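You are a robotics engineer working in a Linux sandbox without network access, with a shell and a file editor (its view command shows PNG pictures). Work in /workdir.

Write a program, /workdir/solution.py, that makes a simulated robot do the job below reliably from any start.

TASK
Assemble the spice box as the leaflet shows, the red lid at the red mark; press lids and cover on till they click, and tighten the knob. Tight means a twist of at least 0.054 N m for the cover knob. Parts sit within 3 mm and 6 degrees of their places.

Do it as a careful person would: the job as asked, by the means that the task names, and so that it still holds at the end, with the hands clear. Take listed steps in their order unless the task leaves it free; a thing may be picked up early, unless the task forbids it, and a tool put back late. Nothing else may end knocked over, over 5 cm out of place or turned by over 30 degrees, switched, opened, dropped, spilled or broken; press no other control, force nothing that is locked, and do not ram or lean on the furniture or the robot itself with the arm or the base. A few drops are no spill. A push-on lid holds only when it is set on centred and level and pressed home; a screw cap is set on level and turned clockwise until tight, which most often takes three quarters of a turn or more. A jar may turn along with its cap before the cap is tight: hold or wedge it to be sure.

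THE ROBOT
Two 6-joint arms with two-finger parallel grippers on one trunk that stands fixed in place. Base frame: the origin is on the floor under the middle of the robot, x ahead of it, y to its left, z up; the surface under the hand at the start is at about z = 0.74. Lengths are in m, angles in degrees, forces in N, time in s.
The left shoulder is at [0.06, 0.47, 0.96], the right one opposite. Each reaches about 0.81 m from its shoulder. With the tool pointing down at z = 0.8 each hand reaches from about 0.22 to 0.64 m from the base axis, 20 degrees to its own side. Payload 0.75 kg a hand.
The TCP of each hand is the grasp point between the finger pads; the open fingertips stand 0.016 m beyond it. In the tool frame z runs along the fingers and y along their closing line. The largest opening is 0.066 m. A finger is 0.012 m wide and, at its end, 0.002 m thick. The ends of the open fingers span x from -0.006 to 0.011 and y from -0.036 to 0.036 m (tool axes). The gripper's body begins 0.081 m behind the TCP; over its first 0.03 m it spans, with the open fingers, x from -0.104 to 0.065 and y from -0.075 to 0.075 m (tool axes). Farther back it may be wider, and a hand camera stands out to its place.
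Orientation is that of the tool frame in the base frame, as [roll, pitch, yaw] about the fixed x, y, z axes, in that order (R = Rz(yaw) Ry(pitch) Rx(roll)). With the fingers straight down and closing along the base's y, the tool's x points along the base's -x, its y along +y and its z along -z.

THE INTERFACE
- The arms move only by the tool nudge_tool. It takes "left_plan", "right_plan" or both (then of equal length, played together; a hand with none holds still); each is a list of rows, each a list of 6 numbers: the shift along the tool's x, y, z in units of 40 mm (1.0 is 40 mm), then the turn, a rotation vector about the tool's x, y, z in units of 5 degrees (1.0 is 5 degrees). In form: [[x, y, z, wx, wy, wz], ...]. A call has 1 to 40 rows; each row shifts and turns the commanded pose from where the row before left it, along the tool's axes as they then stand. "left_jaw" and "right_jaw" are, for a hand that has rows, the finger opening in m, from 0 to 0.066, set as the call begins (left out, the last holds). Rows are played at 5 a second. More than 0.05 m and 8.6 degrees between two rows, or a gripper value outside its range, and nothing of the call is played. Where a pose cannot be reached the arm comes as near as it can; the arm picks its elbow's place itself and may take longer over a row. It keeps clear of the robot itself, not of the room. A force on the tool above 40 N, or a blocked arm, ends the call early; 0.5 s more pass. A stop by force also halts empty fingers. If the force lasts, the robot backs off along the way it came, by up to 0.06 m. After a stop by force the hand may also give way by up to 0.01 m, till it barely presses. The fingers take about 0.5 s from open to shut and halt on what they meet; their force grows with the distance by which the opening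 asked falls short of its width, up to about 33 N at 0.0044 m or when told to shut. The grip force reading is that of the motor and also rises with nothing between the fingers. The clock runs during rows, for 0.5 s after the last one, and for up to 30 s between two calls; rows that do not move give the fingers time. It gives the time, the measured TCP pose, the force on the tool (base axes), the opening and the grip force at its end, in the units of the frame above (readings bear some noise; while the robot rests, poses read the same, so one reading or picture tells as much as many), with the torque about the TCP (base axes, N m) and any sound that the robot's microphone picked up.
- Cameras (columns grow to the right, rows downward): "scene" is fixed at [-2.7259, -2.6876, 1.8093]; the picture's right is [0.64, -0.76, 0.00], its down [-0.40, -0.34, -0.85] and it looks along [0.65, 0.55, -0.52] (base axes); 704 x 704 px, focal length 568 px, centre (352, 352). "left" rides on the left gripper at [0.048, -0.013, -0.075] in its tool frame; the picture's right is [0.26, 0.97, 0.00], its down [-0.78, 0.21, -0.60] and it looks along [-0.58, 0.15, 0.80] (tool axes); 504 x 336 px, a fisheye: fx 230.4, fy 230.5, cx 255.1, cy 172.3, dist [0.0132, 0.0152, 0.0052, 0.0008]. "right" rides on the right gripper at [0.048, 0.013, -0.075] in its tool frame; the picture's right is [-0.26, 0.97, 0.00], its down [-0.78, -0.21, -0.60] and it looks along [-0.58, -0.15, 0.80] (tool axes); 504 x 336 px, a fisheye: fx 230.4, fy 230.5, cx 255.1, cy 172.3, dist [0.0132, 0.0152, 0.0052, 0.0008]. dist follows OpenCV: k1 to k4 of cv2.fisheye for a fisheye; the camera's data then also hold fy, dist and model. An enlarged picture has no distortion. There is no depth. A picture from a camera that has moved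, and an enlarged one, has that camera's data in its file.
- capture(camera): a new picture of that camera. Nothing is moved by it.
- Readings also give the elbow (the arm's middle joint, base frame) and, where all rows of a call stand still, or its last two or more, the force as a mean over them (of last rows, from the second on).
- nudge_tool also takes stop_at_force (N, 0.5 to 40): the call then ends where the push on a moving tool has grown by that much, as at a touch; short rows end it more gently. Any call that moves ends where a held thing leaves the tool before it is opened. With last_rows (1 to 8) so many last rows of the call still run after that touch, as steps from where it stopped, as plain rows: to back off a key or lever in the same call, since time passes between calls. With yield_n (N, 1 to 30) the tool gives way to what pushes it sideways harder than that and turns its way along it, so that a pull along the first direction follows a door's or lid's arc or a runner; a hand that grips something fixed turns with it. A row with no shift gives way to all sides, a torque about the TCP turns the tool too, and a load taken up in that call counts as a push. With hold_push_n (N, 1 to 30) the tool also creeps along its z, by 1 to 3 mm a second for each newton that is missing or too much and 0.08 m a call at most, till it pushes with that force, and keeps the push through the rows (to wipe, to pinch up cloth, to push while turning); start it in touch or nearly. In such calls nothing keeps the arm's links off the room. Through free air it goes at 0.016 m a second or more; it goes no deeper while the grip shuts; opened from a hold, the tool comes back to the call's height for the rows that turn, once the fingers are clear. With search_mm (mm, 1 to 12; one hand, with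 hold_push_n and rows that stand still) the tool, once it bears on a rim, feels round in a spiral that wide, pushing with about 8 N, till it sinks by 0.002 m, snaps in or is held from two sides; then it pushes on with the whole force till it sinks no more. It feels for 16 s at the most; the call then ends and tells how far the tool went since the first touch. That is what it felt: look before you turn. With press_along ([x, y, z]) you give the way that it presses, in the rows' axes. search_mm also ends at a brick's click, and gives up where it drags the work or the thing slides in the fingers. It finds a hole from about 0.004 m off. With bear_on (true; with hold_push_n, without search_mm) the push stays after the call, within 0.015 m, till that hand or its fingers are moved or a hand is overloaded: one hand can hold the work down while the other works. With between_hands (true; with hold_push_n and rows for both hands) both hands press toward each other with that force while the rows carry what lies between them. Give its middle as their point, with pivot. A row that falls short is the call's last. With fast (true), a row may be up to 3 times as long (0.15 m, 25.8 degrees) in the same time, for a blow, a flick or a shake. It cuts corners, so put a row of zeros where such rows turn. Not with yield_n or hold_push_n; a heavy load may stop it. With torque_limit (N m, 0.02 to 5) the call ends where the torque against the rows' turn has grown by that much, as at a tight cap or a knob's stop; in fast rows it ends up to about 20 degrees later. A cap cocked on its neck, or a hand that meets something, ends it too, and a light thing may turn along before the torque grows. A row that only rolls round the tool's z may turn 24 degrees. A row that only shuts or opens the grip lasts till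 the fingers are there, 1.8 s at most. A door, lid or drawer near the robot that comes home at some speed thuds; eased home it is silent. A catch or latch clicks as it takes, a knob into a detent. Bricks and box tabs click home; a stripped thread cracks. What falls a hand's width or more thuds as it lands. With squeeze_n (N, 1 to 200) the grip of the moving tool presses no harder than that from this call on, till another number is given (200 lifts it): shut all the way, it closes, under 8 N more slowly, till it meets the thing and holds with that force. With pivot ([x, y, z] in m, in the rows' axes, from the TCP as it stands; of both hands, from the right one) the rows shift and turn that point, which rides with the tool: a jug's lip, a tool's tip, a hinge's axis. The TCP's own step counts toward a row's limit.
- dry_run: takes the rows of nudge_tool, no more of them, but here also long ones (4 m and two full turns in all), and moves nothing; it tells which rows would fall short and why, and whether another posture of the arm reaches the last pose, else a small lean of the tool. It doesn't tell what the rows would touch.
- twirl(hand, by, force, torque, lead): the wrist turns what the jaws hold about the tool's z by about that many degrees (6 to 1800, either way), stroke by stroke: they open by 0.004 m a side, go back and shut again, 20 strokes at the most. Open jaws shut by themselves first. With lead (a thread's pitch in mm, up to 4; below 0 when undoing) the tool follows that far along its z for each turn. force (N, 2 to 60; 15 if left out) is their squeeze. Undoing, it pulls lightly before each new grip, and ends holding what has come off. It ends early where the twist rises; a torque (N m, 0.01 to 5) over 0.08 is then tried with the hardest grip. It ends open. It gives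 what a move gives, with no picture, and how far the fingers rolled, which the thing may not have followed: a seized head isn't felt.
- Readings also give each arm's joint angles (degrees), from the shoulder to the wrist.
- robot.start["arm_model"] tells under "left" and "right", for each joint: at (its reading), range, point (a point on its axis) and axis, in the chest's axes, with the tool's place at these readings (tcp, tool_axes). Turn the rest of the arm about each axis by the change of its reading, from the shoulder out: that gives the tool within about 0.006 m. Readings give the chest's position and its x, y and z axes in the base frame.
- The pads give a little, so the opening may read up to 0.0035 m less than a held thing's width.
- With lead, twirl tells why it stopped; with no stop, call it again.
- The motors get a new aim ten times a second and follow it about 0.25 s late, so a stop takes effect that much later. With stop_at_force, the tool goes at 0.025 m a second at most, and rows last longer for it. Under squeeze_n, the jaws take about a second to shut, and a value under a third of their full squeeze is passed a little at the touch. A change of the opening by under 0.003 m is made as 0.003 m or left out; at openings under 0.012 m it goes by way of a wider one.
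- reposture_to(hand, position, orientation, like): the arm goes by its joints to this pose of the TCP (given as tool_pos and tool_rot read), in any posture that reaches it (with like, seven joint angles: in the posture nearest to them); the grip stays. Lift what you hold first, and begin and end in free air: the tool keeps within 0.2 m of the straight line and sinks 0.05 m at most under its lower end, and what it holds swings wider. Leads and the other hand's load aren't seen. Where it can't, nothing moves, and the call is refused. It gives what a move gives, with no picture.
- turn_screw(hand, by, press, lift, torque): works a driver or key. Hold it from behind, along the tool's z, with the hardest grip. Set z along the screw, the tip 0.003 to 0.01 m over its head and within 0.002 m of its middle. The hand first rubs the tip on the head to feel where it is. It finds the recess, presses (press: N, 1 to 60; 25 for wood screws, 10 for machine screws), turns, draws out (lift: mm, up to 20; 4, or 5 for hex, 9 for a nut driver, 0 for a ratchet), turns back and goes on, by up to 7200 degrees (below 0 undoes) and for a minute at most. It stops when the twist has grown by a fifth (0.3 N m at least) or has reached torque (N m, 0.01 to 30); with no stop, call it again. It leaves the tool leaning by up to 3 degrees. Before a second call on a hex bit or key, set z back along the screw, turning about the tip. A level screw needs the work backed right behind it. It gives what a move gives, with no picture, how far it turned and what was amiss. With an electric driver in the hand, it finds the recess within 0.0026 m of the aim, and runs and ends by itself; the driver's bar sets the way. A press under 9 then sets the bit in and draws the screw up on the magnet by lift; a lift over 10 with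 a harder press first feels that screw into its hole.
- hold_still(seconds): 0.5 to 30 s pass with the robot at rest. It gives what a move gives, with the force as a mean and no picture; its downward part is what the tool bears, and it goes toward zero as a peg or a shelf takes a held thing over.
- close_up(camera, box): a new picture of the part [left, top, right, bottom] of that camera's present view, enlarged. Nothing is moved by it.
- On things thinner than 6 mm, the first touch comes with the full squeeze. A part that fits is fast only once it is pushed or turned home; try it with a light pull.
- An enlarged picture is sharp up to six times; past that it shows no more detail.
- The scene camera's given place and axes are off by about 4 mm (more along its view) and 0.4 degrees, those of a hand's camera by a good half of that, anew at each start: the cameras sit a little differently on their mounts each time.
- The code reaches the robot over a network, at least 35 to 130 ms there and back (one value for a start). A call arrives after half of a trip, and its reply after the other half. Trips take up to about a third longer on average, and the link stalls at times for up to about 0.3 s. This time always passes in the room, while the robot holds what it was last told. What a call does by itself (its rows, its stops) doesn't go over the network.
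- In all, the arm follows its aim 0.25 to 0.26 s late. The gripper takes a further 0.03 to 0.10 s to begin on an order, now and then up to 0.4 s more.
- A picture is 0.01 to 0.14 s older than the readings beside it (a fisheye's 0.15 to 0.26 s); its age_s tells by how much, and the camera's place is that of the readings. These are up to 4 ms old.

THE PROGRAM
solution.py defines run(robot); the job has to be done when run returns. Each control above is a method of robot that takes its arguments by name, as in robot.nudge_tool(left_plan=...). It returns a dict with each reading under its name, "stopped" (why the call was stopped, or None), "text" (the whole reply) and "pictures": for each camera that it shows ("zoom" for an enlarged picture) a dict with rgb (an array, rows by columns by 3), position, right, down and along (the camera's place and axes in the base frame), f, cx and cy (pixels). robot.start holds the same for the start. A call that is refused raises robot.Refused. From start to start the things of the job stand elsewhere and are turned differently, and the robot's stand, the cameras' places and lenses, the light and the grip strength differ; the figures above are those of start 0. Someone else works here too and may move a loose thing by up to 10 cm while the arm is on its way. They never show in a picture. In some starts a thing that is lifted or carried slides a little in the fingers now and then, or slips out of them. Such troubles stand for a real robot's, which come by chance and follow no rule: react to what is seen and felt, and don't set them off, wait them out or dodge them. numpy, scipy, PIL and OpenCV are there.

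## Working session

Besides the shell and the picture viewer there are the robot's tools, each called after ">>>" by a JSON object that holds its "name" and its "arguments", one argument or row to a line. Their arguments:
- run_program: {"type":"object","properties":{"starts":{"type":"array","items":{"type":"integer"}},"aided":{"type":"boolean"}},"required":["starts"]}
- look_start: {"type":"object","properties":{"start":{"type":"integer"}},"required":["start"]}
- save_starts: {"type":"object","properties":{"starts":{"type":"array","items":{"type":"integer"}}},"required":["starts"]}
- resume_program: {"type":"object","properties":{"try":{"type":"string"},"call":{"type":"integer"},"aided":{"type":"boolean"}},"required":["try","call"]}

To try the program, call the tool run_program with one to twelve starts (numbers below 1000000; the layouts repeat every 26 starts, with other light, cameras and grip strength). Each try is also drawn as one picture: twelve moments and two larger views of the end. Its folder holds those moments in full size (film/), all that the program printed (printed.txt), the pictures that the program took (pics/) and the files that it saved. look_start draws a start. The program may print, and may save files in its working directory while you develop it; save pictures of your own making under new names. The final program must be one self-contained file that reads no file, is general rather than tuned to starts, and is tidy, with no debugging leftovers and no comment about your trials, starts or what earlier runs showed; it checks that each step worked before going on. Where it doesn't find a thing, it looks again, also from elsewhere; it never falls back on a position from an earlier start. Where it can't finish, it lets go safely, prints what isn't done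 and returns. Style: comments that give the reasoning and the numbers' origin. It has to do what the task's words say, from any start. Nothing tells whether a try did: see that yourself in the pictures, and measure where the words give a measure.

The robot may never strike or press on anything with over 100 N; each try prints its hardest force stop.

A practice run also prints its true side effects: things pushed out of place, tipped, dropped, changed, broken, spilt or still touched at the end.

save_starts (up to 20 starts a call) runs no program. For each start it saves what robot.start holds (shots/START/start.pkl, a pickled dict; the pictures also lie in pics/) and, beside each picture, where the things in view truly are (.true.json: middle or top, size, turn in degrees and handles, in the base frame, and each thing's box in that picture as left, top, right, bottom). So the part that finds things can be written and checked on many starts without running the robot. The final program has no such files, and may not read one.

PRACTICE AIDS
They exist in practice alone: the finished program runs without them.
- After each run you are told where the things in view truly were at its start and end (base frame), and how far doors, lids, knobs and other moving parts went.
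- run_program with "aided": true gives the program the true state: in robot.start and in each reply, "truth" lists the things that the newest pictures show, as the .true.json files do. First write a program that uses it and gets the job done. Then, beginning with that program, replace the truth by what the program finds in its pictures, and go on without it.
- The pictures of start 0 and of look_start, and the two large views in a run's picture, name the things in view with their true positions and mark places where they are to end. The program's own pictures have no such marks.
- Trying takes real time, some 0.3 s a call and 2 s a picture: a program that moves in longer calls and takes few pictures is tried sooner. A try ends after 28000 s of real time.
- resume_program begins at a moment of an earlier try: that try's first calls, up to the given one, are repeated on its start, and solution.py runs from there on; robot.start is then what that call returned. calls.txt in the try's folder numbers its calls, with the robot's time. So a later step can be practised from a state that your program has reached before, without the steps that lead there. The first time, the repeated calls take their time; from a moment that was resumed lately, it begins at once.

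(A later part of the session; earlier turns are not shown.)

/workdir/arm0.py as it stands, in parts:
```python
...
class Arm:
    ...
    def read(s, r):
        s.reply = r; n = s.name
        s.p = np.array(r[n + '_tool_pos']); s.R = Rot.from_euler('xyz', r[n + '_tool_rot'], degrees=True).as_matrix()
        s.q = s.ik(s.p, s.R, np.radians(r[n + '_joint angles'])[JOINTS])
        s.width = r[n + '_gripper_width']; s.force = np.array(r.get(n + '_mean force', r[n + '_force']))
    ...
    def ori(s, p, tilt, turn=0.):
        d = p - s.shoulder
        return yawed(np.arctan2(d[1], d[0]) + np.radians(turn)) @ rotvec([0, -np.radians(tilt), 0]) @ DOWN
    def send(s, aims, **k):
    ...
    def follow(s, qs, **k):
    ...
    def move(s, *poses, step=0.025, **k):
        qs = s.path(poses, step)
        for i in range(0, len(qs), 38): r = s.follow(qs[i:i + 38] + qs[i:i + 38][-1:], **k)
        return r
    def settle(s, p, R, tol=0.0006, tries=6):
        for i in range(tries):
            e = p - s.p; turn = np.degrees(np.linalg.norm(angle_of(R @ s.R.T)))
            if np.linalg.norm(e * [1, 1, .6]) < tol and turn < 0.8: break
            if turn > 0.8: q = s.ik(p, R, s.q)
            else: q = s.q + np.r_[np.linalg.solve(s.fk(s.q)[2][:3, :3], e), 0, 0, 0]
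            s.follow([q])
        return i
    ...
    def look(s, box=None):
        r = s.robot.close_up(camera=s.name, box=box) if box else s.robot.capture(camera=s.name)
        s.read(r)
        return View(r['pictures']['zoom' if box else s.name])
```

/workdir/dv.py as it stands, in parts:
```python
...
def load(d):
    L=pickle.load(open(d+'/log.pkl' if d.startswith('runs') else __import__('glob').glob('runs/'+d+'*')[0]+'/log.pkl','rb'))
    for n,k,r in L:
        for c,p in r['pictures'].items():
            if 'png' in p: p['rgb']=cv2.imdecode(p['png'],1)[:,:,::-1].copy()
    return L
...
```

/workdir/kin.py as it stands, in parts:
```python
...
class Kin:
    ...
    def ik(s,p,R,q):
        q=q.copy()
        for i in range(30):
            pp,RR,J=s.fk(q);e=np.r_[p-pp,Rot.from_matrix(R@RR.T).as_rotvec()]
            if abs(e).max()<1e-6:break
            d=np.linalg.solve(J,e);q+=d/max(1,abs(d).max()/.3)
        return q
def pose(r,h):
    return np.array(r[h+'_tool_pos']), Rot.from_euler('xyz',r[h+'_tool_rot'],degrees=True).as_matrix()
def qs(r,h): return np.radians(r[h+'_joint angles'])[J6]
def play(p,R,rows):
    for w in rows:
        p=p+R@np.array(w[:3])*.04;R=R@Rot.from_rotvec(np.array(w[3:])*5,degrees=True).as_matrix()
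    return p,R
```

>>> {"name": "run_program", "arguments": {
  "starts": [0],
  "aided": true
}}

```text
start 0: the program ran to its end; ended at 18 s after 12 calls; force stops 0; side effects: none; picture: runs/008_start0/film.png
truly, at the start (base frame, m): spice tin middle [0.406, 0.014, 0.756], turned -91.0 degrees; spice cup middle [0.331, 0.172, 0.762], turned 104.0 degrees; spice cup middle [0.476, 0.222, 0.762], turned 6.0 degrees; spice cup middle [0.561, 0.364, 0.762], turned -8.0 degrees; spice cup middle [0.244, 0.273, 0.762], turned -89.0 degrees; spice cup middle [0.244, 0.171, 0.762], turned 20.0 degrees; spice cup middle [0.326, 0.284, 0.762], turned 157.0 degrees; spice cup middle [0.454, 0.296, 0.762], turned 158.0 degrees; red cup lid middle [0.594, -0.09, 0.751], turned -41.0 degrees; yellow cup lid middle [0.558, 0.164, 0.751], turned -93.0 degrees; green cup lid middle [0.624, -0.289, 0.751], turned -92.0 degrees; black cup lid middle [0.557, -0.007, 0.751], turned -91.0 degrees; white cup lid middle [0.575, 0.282, 0.751], turned -89.0 degrees; blue cup lid middle [0.596, 0.088, 0.751], turned -79.0 degrees; orange cup lid middle [0.575, -0.182, 0.751], turned -147.0 degrees; clear cover middle [0.386, -0.227, 0.777], turned -86.0 degrees
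truly, at the end (base frame, m): spice tin middle [0.406, 0.014, 0.756], turned -91.0 degrees; spice cup middle [0.331, 0.172, 0.762], turned 104.0 degrees; spice cup middle [0.476, 0.222, 0.762], turned 6.0 degrees; spice cup middle [0.561, 0.364, 0.762], turned -8.0 degrees; spice cup middle [0.244, 0.273, 0.762], turned -89.0 degrees; spice cup middle [0.244, 0.171, 0.762], turned 20.0 degrees; spice cup middle [0.326, 0.284, 0.762], turned 157.0 degrees; spice cup middle [0.454, 0.296, 0.762], turned 158.0 degrees; red cup lid middle [0.594, -0.09, 0.751], turned -41.0 degrees; yellow cup lid middle [0.558, 0.164, 0.751], turned -93.0 degrees; green cup lid middle [0.624, -0.289, 0.751], turned -92.0 degrees; black cup lid middle [0.557, -0.007, 0.751], turned -91.0 degrees; white cup lid middle [0.575, 0.282, 0.751], turned -89.0 degrees; blue cup lid middle [0.596, 0.088, 0.751], turned -79.0 degrees; orange cup lid middle [0.575, -0.182, 0.751], turned -147.0 degrees; clear cover middle [0.386, -0.227, 0.777], turned -86.0 degrees
n run
    try: go(a,p,tilt,turn);zoom(a,tin,.11)
                           ~~~~^^^^^^^^^^^
  File "solution.py", line 259, in zoom
    v=a.look();c=(X-v.t)@v.R;u=v.project(c);w=min(165,230*rad/np.linalg.norm(c))
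  File "solution.py", line 247, in look
    s.read(r)
    ~~~~~~^^^
  File "solution.py", line 185, in read
    s.p = np.array(r[n + '_tool_pos']); s.R = Rot.from_euler('xyz', r[n + '_tool_rot'], degrees=True).as_matrix()
                   ~^^^^^^^^^^^^^^^^^
KeyError: 'right_tool_pos'

", line 185, in read
    s.p = np.array(r[n + '_tool_pos']); s.R = Rot.from_euler('xyz', r[n + '_tool_rot'], degrees=True).as_matrix()
                   ~^^^^^^^^^^^^^^^^^
KeyError: 'right_tool_pos'
```

```bash
cd /workdir; cut -c1-175 runs/008*/out.txt
```

```text
right [ 0.36 -0.47  0.96] first [1.7 1.4 0. ] n 1 then [-0.1  0.4  0.7] [-0.  -0.3 -0.1] bias [-0.34 -0.04  0.19  0.    0.18 -0.18]
left [0.36 0.47 0.96] first [-0.1 -2.2  0.9] n 5 then [ 0.  -0.2  0.4] [-0.1 -0.7 -0. ] bias [-0.26  0.08 -0.37 -0.11  0.65  0.07]
right [ 0.38 -0.03  0.95] first [-0.81 -1.53 -2.7 ] n 1 then [ 0.29 -0.13 -0.6 ] [-0.05  0.28  0.17] bias [-0.21 -0.29  0.01 -0.2  -0.11  0.1 ]
Traceback (most recent call last):
  File "solution.py", line 319, in run
    try: _run(L)
         ~~~~^^^
  File "solution.py", line 267, in run
    try: go(a,p,tilt,turn);zoom(a,tin,.11)
                           ~~~~^^^^^^^^^^^
  File "solution.py", line 259, in zoom
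    v=a.look();c=(X-v.t)@v.R;u=v.project(c);w=min(165,230*rad/np.linalg.norm(c))
  File "solution.py", line 247, in look
    s.read(r)
    ~~~~~~^^^
  File "solution.py", line 185, in read
    s.p = np.array(r[n + '_tool_pos']); s.R = Rot.from_euler('xyz', r[n + '_tool_rot'], degrees=True).as_matrix()
                   ~^^^^^^^^^^^^^^^^^
KeyError: 'right_tool_pos'
```

```bash
cd /workdir; python3 - <<'E'
s=open('arm0.py').read()
s=s.replace("""        s.read(r)
        return View""","""        return View""").replace("s.follow([q])","s.follow([q, q])")
open('arm0.py','w').write(s)
E
cat vis0.py arm0.py e.py logw.py > solution.py
```

```text
(no output)
```

>>> {"name": "run_program", "arguments": {
  "starts": [0],
  "aided": true
}}

```text
start 0: the program ran to its end; ended at 274 s after 255 calls; force stops 0; side effects: none; picture: runs/009_start0/film.png
truly, at the start (base frame, m): spice tin middle [0.406, 0.014, 0.756], turned -91.0 degrees; spice cup middle [0.331, 0.172, 0.762], turned 104.0 degrees; spice cup middle [0.476, 0.222, 0.762], turned 6.0 degrees; spice cup middle [0.561, 0.364, 0.762], turned -8.0 degrees; spice cup middle [0.244, 0.273, 0.762], turned -89.0 degrees; spice cup middle [0.244, 0.171, 0.762], turned 20.0 degrees; spice cup middle [0.326, 0.284, 0.762], turned 157.0 degrees; spice cup middle [0.454, 0.296, 0.762], turned 158.0 degrees; red cup lid middle [0.594, -0.09, 0.751], turned -41.0 degrees; yellow cup lid middle [0.558, 0.164, 0.751], turned -93.0 degrees; green cup lid middle [0.624, -0.289, 0.751], turned -92.0 degrees; black cup lid middle [0.557, -0.007, 0.751], turned -91.0 degrees; white cup lid middle [0.575, 0.282, 0.751], turned -89.0 degrees; blue cup lid middle [0.596, 0.088, 0.751], turned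 -79.0 degrees; orange cup lid middle [0.575, -0.182, 0.751], turned -147.0 degrees; clear cover middle [0.386, -0.227, 0.777], turned -86.0 degrees
truly, at the end (base frame, m): spice tin middle [0.406, 0.014, 0.756], turned -91.0 degrees; spice cup middle [0.476, 0.222, 0.762], turned 6.0 degrees; spice cup middle [0.561, 0.364, 0.762], turned -8.0 degrees; spice cup middle [0.454, 0.296, 0.762], turned 158.0 degrees; red cup lid middle [0.594, -0.09, 0.751], turned -41.0 degrees; yellow cup lid middle [0.558, 0.164, 0.751], turned -93.0 degrees; green cup lid middle [0.624, -0.289, 0.751], turned -92.0 degrees; black cup lid middle [0.557, -0.007, 0.751], turned -91.0 degrees; blue cup lid middle [0.596, 0.088, 0.751], turned -79.0 degrees; orange cup lid middle [0.575, -0.182, 0.751], turned -147.0 degrees; clear cover middle [0.299, -0.254, 0.777], turned -87.0 degrees; cover knob middle [0.543, -0.269, 0.753], turned 24.0 degrees; drum handle middle [0.395, 0.52, 0.778], turned -90.0 degrees; ribbed board middle [0.425, 0.52, 0.748], turned -90.0 degrees; small drum middle [0.43, 0.82, 0.865], turned -90.0 degrees
2.22 -0.4  -0.16 -1.45  0.26] [ 0.   -0.4  -0.19  0.   -0.   -0.  ]
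right [ 0.36 -0.47  0.96] first [3.2 1.4 3. ] n 5 then [ 0.8  0.3 -2.1] [-0.2 -0.1  0.3] bias [ 0.13  0.   -0.4   0.01  0.42  0.03]
```

```bash
cd /workdir; cut -c1-175 runs/009*/out.txt
```

```text
right [ 0.36 -0.47  0.96] first [1.4 2.  0.5] n 1 then [0.1 0.1 0.7] [ 0.2 -0.5 -0.2] bias [-0.27  0.2   0.04 -0.21  0.38 -0.01]
left [0.36 0.47 0.96] first [ 0.1 -2.5  1.2] n 5 then [-0.5  0.4 -4.3] [ 0.2  0.9 -0.2] bias [-0.32 -0.58 -0.25  0.11  0.15 -0.11]
right [ 0.38 -0.03  0.95] first [-0.61 -3.13 -4.  ] n 2 then [-0.31 -0.03 -0.3 ] [ 0.14  0.02 -0.23] bias [-0.19 -0.35  0.27 -0.11  0.14  0.02]
out of reach [ 0.39 -0.01  0.92]
out of reach [ 0.39 -0.01  0.92]
right [ 0.38 -0.03  0.85] first [-0.21  0.67  3.9 ] n 5 then [-0.71  0.67  0.1 ] [ 0.35 -0.37  0.27] bias [-0.12 -0.51  0.02  0.09  0.27  0.19]
right [ 0.38 -0.02  0.87] first [ 0.67 -0.37  2.2 ] n 5 then [-0.13 -1.07 -0.1 ] [-0.07  0.42 -0.48] bias [ 0.07 -0.16 -0.14 -0.17 -0.06 -0.08]
right [ 0.39 -0.01  0.85] first [0.45 2.2  1.4 ] n 2 then [ 0.15 -0.4   0.  ] [-0.02 -0.21  0.29] bias [ 0.08 -0.17  0.17 -0.12  0.14  0.24]
right [0.4  0.01 0.85] first [-0.38  0.53  1.5 ] n 5 then [0.42 0.23 0.2 ] [ 0.19  0.27 -0.5 ] bias [ 0.05  0.03  0.31 -0.1   0.06 -0.35]
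right [0.36 0.01 0.85] first [-2.91 -1.17 -3.3 ] n 5 then [-0.11 -0.07 -0.4 ] [ 0.25 -0.13  0.18] bias [ 0.02 -0.16  0.04  0.04  0.17 -0.25]
right [ 0.42 -0.03  0.85] first [-0.08 -2.73  0.  ] n 5 then [ 0.92 -0.63  1.  ] [ 0.5   0.1  -0.65] bias [ 0.17 -0.08 -0.   -0.31  0.2   0.05]
right [ 0.38 -0.03  0.9 ] first [-1.61 -1.13  0.  ] n 5 then [-0.71 -0.33 -0.2 ] [-0.5  -0.01  0.17] bias [ 0.01 -0.21  0.24  0.09 -0.72 -0.05]
right [ 0.36 -0.47  0.96] first [2.3 2.3 3.2] n 5 then [ 1.  -0.1  2. ] [-0.2 -0.4 -0. ] bias [-0.19  0.18  0.18  0.1  -0.31 -0.21]
left [0.38 0.05 0.95] first [-1.08  0.17  4.  ] n 2 then [ 0.42 -0.03 -0.1 ] [-0.1   0.3   0.51] bias [-0.07 -0.2  -0.19 -0.19 -0.05 -0.45]
left [0.39 0.04 0.92] first [0.93 0.8  0.7 ] n 5 then [ 0.23 -1.    7.7 ] [-0.14 -0.17 -0.28] bias [ 0.02 -0.52  1.8  -0.14 -1.5  -0.37]
left [0.39 0.04 0.92] first [-0.27  0.6  -8.7 ] n 5 then [-2.47  2.7  -3.8 ] [0.63 0.66 0.41] bias [ 0.05 -0.08 -0.78 -0.11 -0.36 -0.08]
left [0.38 0.05 0.85] first [ 3.32 -5.03  1.2 ] n 4 then [ 0.22  0.47 -0.3 ] [ 0.16 -0.38  0.21] bias [-0.07 -0.19  0.02  0.21 -0.05 -0.21]
left [0.38 0.05 0.87] first [-0.42 -0.96 -0.7 ] n 1 then [-0.22 -0.26 -0.1 ] [-0.4   0.19  0.04] bias [-0.05 -0.25 -0.06 -0.26  0.27  0.04]
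left [0.39 0.04 0.85] first [0.73 0.6  1.8 ] n 5 then [-0.17  0.7   1.1 ] [ 0.08 -0.28 -0.07] bias [-0.07 -0.25  0.14  0.18  0.36 -0.21]
left [0.4  0.02 0.85] first [-0.16 -0.27  3.7 ] n 5 then [-0.46 -0.87  0.5 ] [-0.02  0.19 -0.21] bias [-0.08  0.16  0.06 -0.56  0.07  0.57]
left [0.42 0.06 0.85] first [ 0.57  3.32 -3.7 ] n 5 then [-1.33  0.62 -2.8 ] [-0.2  -0.2  -0.06] bias [ 0.06 -0.26 -0.42  0.12  0.71  0.21]
left [0.36 0.01 0.85] first [-1.1   0.38  3.2 ] n 2 then [-0.1  -0.12 -0.1 ] [0.27 0.23 0.18] bias [-0.06  0.19 -0.45 -0.01  0.1   0.2 ]
left [0.38 0.05 0.9 ] first [-0.48  0.97 -0.3 ] n 3 then [-0.28 -0.33  0.6 ] [-0.04  0.22  0.31] bias [ 0.01 -0.11 -0.2  -0.21 -0.17 -0.03]
left [0.36 0.47 0.96] first [ 1.1 -0.7  2.4] n 5 then [-1.4 -0.1  1.9] [-0.29 -1.2   0.6 ] bias [ 0.01  0.44 -0.65 -0.09  0.54 -0.02]
right [ 0.45 -0.13  0.95] first [-1.9 -0.8 -3. ] n 5 then [-0.8 -0.1 -1.4] [ 0.3  -0.2   0.53] bias [ 0.23 -0.4   0.16 -0.08  0.15  0.28]
left [0.45 0.15 0.95] first [ 1.  -1.  -1.8] n 2 then [ 0.3 -0.4  0.5] [ 0.29 -0.24 -0.39] bias [-0.13 -0.14  0.06  0.23  0.41  0.17]
right [ 0.45 -0.13  0.95] first [-1.3  0.5  1.7] n 3 then [0.  0.1 0. ] [-0.3   0.3  -0.17] bias [ 0.09 -0.46  0.59 -0.05 -0.55  0.09]
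left [0.45 0.15 0.95] first [-2.2 -2.2 -2.9] n 5 then [1.6 1.5 0.8] [-0.65  0.4   0.4 ] bias [ 0.14  0.05 -0.05 -0.26 -0.35 -0.01]
left [0.36 0.47 0.96] first [1.4 1.1 0. ] n 5 then [ 0.8 -0.5  1.4] [ 0.3 -0.5 -0.3] bias [-0.14  0.02 -0.13  0.06 -0.11 -0.12]
right [ 0.36 -0.47  0.96] first [0.4 1.4 2.3] n 5 then [ 0.6  0.1 -2.5] [0.4 0.2 0.2] bias [ 0.25 -0.27  0.29 -0.38 -0.04  0.4 ]
right [ 0.25 -0.12  0.95] first [-1.7 -0.6  0.4] n 5 then [1.3 0.1 0.8] [-0.09  0.05 -0.18] bias [ 0.19 -0.13  0.53 -0.07 -0.46 -0.11]
right [ 0.25 -0.12  0.78] first [-3.7 -1.1 -2. ] n 3 then [-0.2 -0.3  0.7] [ 0.31 -0.05  0.22] bias [-0.01  0.18 -0.23 -0.22 -0.1   0.26]
0.775 [ 249.9 -120.5  774.7] [-1.51 -3.17  1.37] [ 0.07  0.74 -0.59 -0.15  0.01  0.3 ] [ 0.  -0.4 -0.2  0.  -0.  -0. ]
0.770 [ 250.2 -119.7  770.4] [-1.44 -2.96  1.58] [ 0.06  0.78 -0.46 -0.15 -0.06  0.28] [ 0.  -0.4 -0.2  0.  -0.  -0. ]
0.765 [ 250.5 -118.9  765.6] [-1.04 -1.87  1.79] [ 0.04  0.79 -0.42 -0.15  0.1   0.27] [ 0.  -0.4 -0.2  0.  -0.  -0. ]
0.760 [ 250.7 -118.8  760. ] [-1.17 -1.71  1.52] [ 0.06  0.68 -0.38 -0.16  0.16  0.29] [ 0.  -0.4 -0.2  0.  -0.  -0. ]
0.755 [ 250.7 -119.2  755.7] [-2.06 -3.94  4.7 ] [ 0.08  0.78 -0.38 -0.16 -0.04  0.32] [ 0.   -0.4  -0.19  0.   -0.   -0.  ]
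0.750 [ 250.9 -119.2  755.7] [-4.22 -9.01 16.86] [ 0.11  1.5  -0.38 -0.16 -0.76  0.25] [ 0.   -0.4  -0.19  0.   -0.   -0.  ]
0.745 [ 251.  -119.2  755.6] [ -6.61 -12.45  27.41] [ 0.12  2.22 -0.4  -0.16 -1.45  0.26] [ 0.   -0.4  -0.19  0.   -0.   -0.  ]
right [ 0.36 -0.47  0.96] first [3.2 1.4 3. ] n 5 then [ 0.8  0.3 -2.1] [-0.2 -0.1  0.3] bias [ 0.13  0.   -0.4   0.01  0.42  0.03]
```

```bash
cd /workdir; cat > t5.py <<'E'
from kin import *
np.set_printoptions(precision=2,floatmode='fixed',sign=' ')
L=load('009');h='right';K=Kin(L[0][2],h)
p,R=pose(L[0][2],h);qp=qs(L[0][2],h);qc0=qp
for i,(n,k,r) in enumerate(L[1:50]):
    if h+'_plan' in k:
        p,R=play(p,R,k[h+'_plan']);q=K.ik(*pose(r,h),qs(r,h));qc=K.ik(p,R,q)
        print(len(k[h+'_plan']),'daim',np.degrees(qc-qc0),'dq',np.degrees(q-qp),'lag',np.degrees(qc-q))
        qp=q;qc0=qc
E
python3 t5.py; python3 -c "
from dv import *
L=load('009')
last=None
for i,(n,k,r) in enumerate(L):
    c=[t['centre'] for t in r['truth'] if t['name']=='clear cover']
    if c and c!=last: print(i,n,c,r.get('right_tool_pos'),r.get('clock'));last=c
"
```

```text
20 daim [-62.31 -38.51  67.00  -1.38 -30.74 -61.36] dq [-62.38 -37.72  67.02  -0.00 -31.16 -61.76] lag [ 0.07 -0.79 -0.02 -1.37  0.42  0.40]
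2 daim [-0.38 -0.16  0.26 -0.00  0.00  0.01] dq [-0.43 -0.25  0.23  0.11  0.02 -0.47] lag [ 0.12 -0.69  0.01 -1.49  0.40  0.87]
19 daim [ 54.47  51.34 -71.93   0.70  22.38  -1.10] dq [ 54.47  50.28 -71.53  -0.42  22.85  -0.26] lag [ 0.12  0.37 -0.38 -0.37 -0.07  0.03]
2 daim [ 0.07 -1.63 -0.30  0.50 -1.02  0.74] dq [ 0.03 -0.01 -0.83  0.30 -0.86  0.44] lag [ 0.16 -1.25  0.15 -0.17 -0.24  0.34]
2 daim [-0.00 -0.43  1.64  0.00  0.01  0.00] dq [ 0.02 -0.45  0.95  0.00 -0.00  0.02] lag [ 0.14 -1.24  0.83 -0.17 -0.23  0.32]
5 daim [ -0.03   4.93  12.72  -0.41 -16.17  -0.69] dq [  0.11   3.32  12.38  -0.20 -15.69  -0.17] lag [-0.00  0.37  1.18 -0.37 -0.70 -0.21]
2 daim [-0.60  0.45 -0.84 -0.02 -0.00  0.00] dq [-0.50  0.61 -0.02 -0.21 -0.09 -0.25] lag [-0.10  0.21  0.36 -0.18 -0.62  0.04]
2 daim [ 1.06 -1.55 -0.00  0.03  0.01 -0.01] dq [ 0.95 -0.37  0.10 -0.10 -0.43 -0.02] lag [ 0.01 -0.97  0.26 -0.05 -0.17  0.05]
2 daim [-1.09 -0.00  1.01  0.69  0.54  0.73] dq [-0.94 -0.08  0.36  0.73  0.81  0.37] lag [-0.14 -0.90  0.90 -0.09 -0.44  0.40]
2 daim [ 0.93  1.42 -0.85 -0.59 -1.25 -0.66] dq [ 0.62  0.27  0.02 -0.31 -1.19  0.00] lag [ 0.16  0.25  0.03 -0.37 -0.51 -0.26]
2 daim [-0.76 -1.77  1.00 -0.02  0.02  0.01] dq [-0.33 -0.18  0.56 -0.10 -0.48 -0.20] lag [-0.27 -1.34  0.46 -0.29 -0.01 -0.05]
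2 daim [ 0.67 -0.46  0.13  0.02  0.00 -0.01] dq [ 0.23 -0.41  0.03  0.00  0.09 -0.07] lag [ 0.16 -1.38  0.57 -0.27 -0.09  0.01]
3 daim [ -0.67  -6.27   8.13   0.36 -11.47   0.64] dq [ -0.24  -6.48   8.19   0.19 -11.31   0.18] lag [-0.26 -1.17  0.51 -0.10 -0.25  0.46]
2 daim [ 0.61  1.62 -0.80  0.02 -0.01 -0.01] dq [ 0.08  0.19 -0.14  0.10  0.05  0.03] lag [ 0.28  0.25 -0.15 -0.18 -0.31  0.42]
2 daim [-0.03  0.09  0.04 -0.00  0.00  0.00] dq [-0.00 -0.03 -0.00  0.00 -0.17 -0.00] lag [ 0.25  0.37 -0.11 -0.18 -0.15  0.42]
2 daim [-0.03  0.05  0.94 -0.00  0.00  0.00] dq [ 0.03 -0.01  0.49 -0.00 -0.17  0.03] lag [ 0.19  0.44  0.35 -0.17  0.03  0.39]
2 daim [-0.59 -0.01 -0.92 -0.02 -0.00  0.01] dq [-0.31 -0.00 -0.03  0.12  0.13 -0.07] lag [-0.09  0.42 -0.55 -0.31 -0.10  0.46]
2 daim [ 0.76  0.04 -0.24  0.02 -0.00 -0.01] dq [ 0.36  0.03 -0.12 -0.03 -0.21  0.17] lag [ 0.31  0.44 -0.67 -0.25  0.11  0.28]
2 daim [-0.66 -1.43  0.79 -0.02  0.01  0.01] dq [-0.18  0.03 -0.16 -0.00  0.53  0.02] lag [-0.17 -1.01  0.28 -0.27 -0.41  0.27]
5 daim [  0.66  -4.67  15.83  -0.64 -26.59  -0.68] dq [  0.29  -4.61  15.64  -0.54 -26.73  -0.33] lag [ 0.21 -1.07  0.47 -0.37 -0.27 -0.08]
2 daim [-0.63 -0.10  0.40 -0.03  0.00  0.01] dq [-0.21 -0.11  0.31  0.25 -0.00 -0.31] lag [-0.21 -1.06  0.55 -0.64 -0.27  0.24]
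2 daim [ 0.61  0.01  0.09  0.02 -0.00 -0.01] dq [ 0.04 -0.03  0.15 -0.03 -0.02  0.06] lag [ 0.36 -1.02  0.49 -0.59 -0.24  0.17]
3 daim [  0.01   1.42   3.63   0.23 -13.70   0.93] dq [  0.09  -0.07   3.71   0.02 -13.74   0.50] lag [ 0.28  0.46  0.40 -0.38 -0.20  0.60]
2 daim [-0.60  0.15 -0.01 -0.03 -0.00  0.02] dq [-0.34  0.12  0.03  0.88  0.15 -0.44] lag [ 0.02  0.50  0.36 -1.30 -0.35  1.06]
2 daim [ 0.71  0.06 -0.88  0.04 -0.00 -0.03] dq [ 0.65  0.04 -0.10 -1.09 -0.04  0.88] lag [ 0.08  0.52 -0.43 -0.17 -0.31  0.15]
2 daim [-0.89  0.01 -0.01 -0.05  0.00  0.03] dq [-0.61  0.02 -0.05  0.28  0.14 -0.27] lag [-0.20  0.51 -0.38 -0.50 -0.45  0.45]
2 daim [ 0.77  0.02 -0.03  0.04 -0.00 -0.03] dq [ 0.25  0.02 -0.15  0.14  0.13  0.08] lag [ 0.31  0.51 -0.25 -0.59 -0.58  0.34]
2 daim [-0.59  0.02  0.81 -0.03  0.00  0.02] dq [-0.03 -0.01  0.08 -0.22 -0.27  0.17] lag [-0.24  0.53  0.48 -0.41 -0.30  0.19]
2 daim [ 0.02 -0.02  0.12  0.00  0.00 -0.00] dq [-0.00  0.03 -0.01  0.01  0.08 -0.01] lag [-0.22  0.49  0.61 -0.42 -0.38  0.21]
10 daim [  8.21   7.89 -21.43 -11.37  38.05  47.70] dq [  7.93   8.14 -20.77 -11.93  38.00  47.94] lag [ 0.07  0.23 -0.05  0.14 -0.33 -0.03]
2 daim [-0.80 -1.63 -0.10  0.09 -0.95  0.05] dq [-0.57 -0.00 -0.78  0.58 -0.32 -0.00] lag [-0.16 -1.40  0.63 -0.35 -0.97  0.03]
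2 daim [ 0.71 -0.21  1.29  0.02  0.00 -0.01] dq [ 0.28 -0.11  0.29 -0.22 -0.14 -0.07] lag [ 0.27 -1.50  1.63 -0.11 -0.82  0.09]
0 start [[0.386, -0.227, 0.777]] [0.2858, -0.0314, 1.0363] 0.0
237 nudge_tool [[0.299, -0.254, 0.777]] [0.2463, -0.1211, 0.778] 251.3
```

```bash
cd /workdir; cat > e.py <<'E'
np.set_printoptions(suppress=True,linewidth=150,precision=2,floatmode='fixed',sign=' ')
def run(robot):
    A={h:Arm(robot,h) for h in ('right','left')}
    for a in A.values():
        p=a.shoulder+[.3,0,0];a.move((p,a.ori(p,0)))
    a=A['right'];p=np.array([.4,0,.87]);a.move((p,a.ori(p,20)))
    base=a.aim.copy()
    rng=np.random.default_rng(0)
    for n in (1,4,10):
      for j,amp in ((0,.5),(1,1.),(2,.7),(4,.6)):
        out=[];oth=[];Q=[]
        for k in range(11):
            tgt=base.copy();tgt[j]+=np.radians(amp*(1+.3*rng.random())*(-1)**k)
            q0=a.q;a.send([a.aim+(tgt-a.aim)*(i+1)/n for i in range(n)]+[tgt])
            if k: out.append(np.degrees(a.aim-a.q)[j]);oth.append(np.degrees(a.q-q0))
        out=np.array(out);o=np.std(oth,0);o[j]=0
        print(n,j,'lag',out[::2].mean().round(2),out[1::2].mean().round(2),'sd',out[::2].std().round(2),out[1::2].std().round(2),'others',o)
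    for j in (0,1,2):
        for k in range(12):
            tgt=a.aim.copy();tgt[j]+=np.radians(.06 if k else 1.5);q0=a.q;p0=a.p
            a.send([a.aim+(tgt-a.aim)*(i+1)/3 for i in range(3)]+[tgt]);print(j,np.degrees(a.q-q0),(a.p-p0)*1000)
E
cat vis0.py arm0.py e.py logw.py > solution.py
```

```text
(no output)
```

>>> {"name": "run_program", "arguments": {
  "starts": [4],
  "aided": true
}}

```text
start 4: the program ran to its end; ended at 291 s after 171 calls; force stops 0; side effects: none; picture: runs/010_start4/film.png
truly, at the start (base frame, m): spice tin middle [0.411, 0.069, 0.756], turned -95.0 degrees; spice cup middle [0.452, 0.314, 0.762], turned 73.0 degrees; spice cup middle [0.312, 0.258, 0.762], turned -85.0 degrees; spice cup middle [0.308, 0.34, 0.762], turned -68.0 degrees; spice cup middle [0.501, 0.233, 0.762], turned 128.0 degrees; spice cup middle [0.613, 0.41, 0.762], turned 51.0 degrees; spice cup middle [0.411, 0.403, 0.762], turned -100.0 degrees; spice cup middle [0.527, 0.321, 0.762], turned -83.0 degrees; red cup lid middle [0.632, -0.018, 0.751], turned -63.0 degrees; yellow cup lid middle [0.611, 0.235, 0.751], turned -167.0 degrees; black cup lid middle [0.62, 0.065, 0.751], turned -79.0 degrees; white cup lid middle [0.656, 0.316, 0.751], turned 176.0 degrees; blue cup lid middle [0.649, 0.149, 0.751], turned -67.0 degrees; clear cover middle [0.405, -0.186, 0.777], turned -94.0 degrees; cover knob middle [0.699, -0.159, 0.753], turned -16.0 degrees; drum handle middle [0.445, 0.57, 0.778], turned -90.0 degrees
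truly, at the end (base frame, m): spice tin middle [0.411, 0.069, 0.756], turned -95.0 degrees; spice cup middle [0.452, 0.314, 0.762], turned 73.0 degrees; spice cup middle [0.312, 0.258, 0.762], turned -85.0 degrees; spice cup middle [0.308, 0.34, 0.762], turned -68.0 degrees; spice cup middle [0.501, 0.233, 0.762], turned 128.0 degrees; spice cup middle [0.613, 0.41, 0.762], turned 51.0 degrees; spice cup middle [0.411, 0.403, 0.762], turned -100.0 degrees; spice cup middle [0.527, 0.321, 0.762], turned -83.0 degrees; red cup lid middle [0.632, -0.018, 0.751], turned -63.0 degrees; yellow cup lid middle [0.611, 0.235, 0.751], turned -167.0 degrees; green cup lid middle [0.572, -0.224, 0.751], turned -78.0 degrees; black cup lid middle [0.62, 0.065, 0.751], turned -79.0 degrees; white cup lid middle [0.656, 0.316, 0.751], turned 176.0 degrees; blue cup lid middle [0.649, 0.149, 0.751], turned -67.0 degrees; orange cup lid middle [0.584, -0.133, 0.751], turned -99.0 degrees; clear cover middle [0.405, -0.186, 0.777], turned -94.0 degrees
[ 0.10  0.10 -0.20]
2 [ 0.02  0.04  0.05 -0.24  0.30  0.07] [-0.40 -1.40 -1.00]
2 [-0.00  0.01  0.01  0.00 -0.01 -0.00] [ 0.00  0.00 -0.10]
2 [ 0.01 -0.00  0.03 -0.00 -0.02  0.01] [-0.10  0.00 -0.10]
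```

```bash
cd /workdir; cut -c1-175 runs/010*/out.txt
```

```text
1 0 lag -0.23 0.31 sd 0.09 0.09 others [ 0.00  0.04  0.06  0.24  0.34  0.19]
1 1 lag -2.34 -0.52 sd 0.07 0.17 others [ 0.04  0.00  0.23  0.17  0.41  0.18]
1 2 lag -0.76 -0.11 sd 0.22 0.11 others [ 0.03  0.03  0.00  0.20  0.31  0.21]
1 4 lag -0.38 -0.01 sd 0.37 0.07 others [ 0.02  0.05  0.15  0.17  0.00  0.12]
4 0 lag -0.24 0.43 sd 0.05 0.04 others [ 0.00  0.04  0.06  0.09  0.24  0.20]
4 1 lag -2.19 -0.47 sd 0.14 0.05 others [ 0.02  0.00  0.10  0.33  0.24  0.27]
4 2 lag -0.86 -0.14 sd 0.12 0.19 others [ 0.03  0.03  0.00  0.13  0.24  0.11]
4 4 lag -0.36 0.1 sd 0.21 0.14 others [ 0.01  0.02  0.08  0.11  0.00  0.04]
10 0 lag -0.17 0.51 sd 0.07 0.15 others [ 0.00  0.06  0.11  0.22  0.15  0.25]
10 1 lag -2.42 -0.74 sd 0.07 0.13 others [ 0.03  0.00  0.11  0.08  0.22  0.18]
10 2 lag 0.23 0.62 sd 0.25 0.24 others [ 0.02  0.03  0.00  0.20  0.53  0.07]
10 4 lag -0.92 -0.66 sd 0.27 0.16 others [ 0.02  0.03  0.12  0.18  0.00  0.07]
0 [ 1.17 -0.01  0.02  0.05  0.59  0.13] [-11.00   5.30  -0.70]
0 [ 0.02  0.04 -0.10 -0.01  0.06  0.02] [ 0.00  0.30  0.10]
0 [ 0.09 -0.05  0.09  0.01 -0.14 -0.01] [-0.70  0.60  0.10]
0 [ 0.12  0.08 -0.13 -0.01  0.05  0.03] [-0.80  1.00 -0.10]
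0 [ 0.01 -0.05  0.12 -0.00 -0.17  0.02] [-0.10  0.10  0.00]
0 [ 0.01  0.05 -0.11 -0.01  0.16  0.01] [-0.10  0.00  0.00]
0 [ 0.12 -0.05  0.07 -0.01 -0.02  0.02] [-1.10  0.50  0.10]
0 [-0.00  0.00  0.02  0.05 -0.12 -0.13] [ 0.10  0.30  0.00]
0 [ 0.09  0.01 -0.07  0.01 -0.04 -0.01] [-0.50  0.90  0.40]
0 [ 0.02 -0.01  0.01 -0.01 -0.00  0.03] [-0.20  0.10  0.00]
0 [ 0.10  0.05 -0.09 -0.00  0.14  0.00] [-0.90  0.50 -0.10]
0 [ 0.03 -0.03  0.05 -0.01 -0.13  0.03] [-0.10  0.30  0.10]
1 [ 0.01  0.83  0.09  0.33 -0.41 -0.39] [-1.10  0.20 -8.50]
1 [ 0.02  0.19 -0.02 -0.01  0.04  0.02] [-0.30 -0.20 -1.80]
1 [-0.00 -0.02  0.09  0.04 -0.08 -0.12] [-0.20 -0.10 -0.30]
1 [ 0.01  0.00  0.03 -0.00 -0.04  0.01] [-0.10  0.00 -0.20]
1 [ 0.03  0.31 -0.03 -0.03  0.32  0.04] [-1.00 -1.10 -3.30]
1 [ 0.01  0.02 -0.02 -0.00  0.00  0.01] [ 0.00  0.10 -0.10]
1 [ 0.04  0.02 -0.02 -0.15 -0.00  0.14] [ 0.00  0.10 -0.10]
1 [-0.02  0.01  0.02  0.05 -0.23 -0.15] [ 0.40  0.50  0.00]
1 [ 0.02 -0.01  0.05 -0.01 -0.05  0.02] [-0.20  0.00 -0.20]
1 [-0.00  0.08 -0.01  0.00 -0.07 -0.00] [ 0.10  0.10 -0.70]
1 [-0.00  0.29 -0.12 -0.15  0.53  0.09] [-0.60 -1.60 -2.80]
1 [ 0.01  0.03  0.01 -0.04 -0.14  0.13] [ 0.20  0.30 -0.20]
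2 [ 0.02 -0.09  1.26  0.14 -0.26 -0.17] [-3.60 -4.30 -6.20]
2 [ 0.00  0.04  0.09 -0.00 -0.13  0.00] [-0.10 -0.10 -0.80]
2 [ 0.01  0.01  0.04 -0.00 -0.05  0.01] [-0.10  0.00 -0.30]
2 [ 0.01  0.21 -0.01  0.07  0.61  0.06] [-1.60 -1.80 -2.60]
2 [-0.03  0.01  0.03  0.14 -0.03 -0.12] [-0.10  0.00 -0.20]
2 [ 0.00  0.06 -0.06 -0.00  0.11  0.01] [-0.10 -0.10 -0.30]
2 [ 0.02 -0.02  0.10 -0.01 -0.18  0.02] [-0.10  0.20 -0.20]
2 [ 0.01  0.05 -0.05 -0.00  0.00  0.01] [ 0.00  0.20 -0.20]
2 [-0.00 -0.01  0.09  0.00 -0.17 -0.01] [ 0.10  0.10 -0.20]
2 [ 0.02  0.04  0.05 -0.24  0.30  0.07] [-0.40 -1.40 -1.00]
2 [-0.00  0.01  0.01  0.00 -0.01 -0.00] [ 0.00  0.00 -0.10]
2 [ 0.01 -0.00  0.03 -0.00 -0.02  0.01] [-0.10  0.00 -0.10]
```

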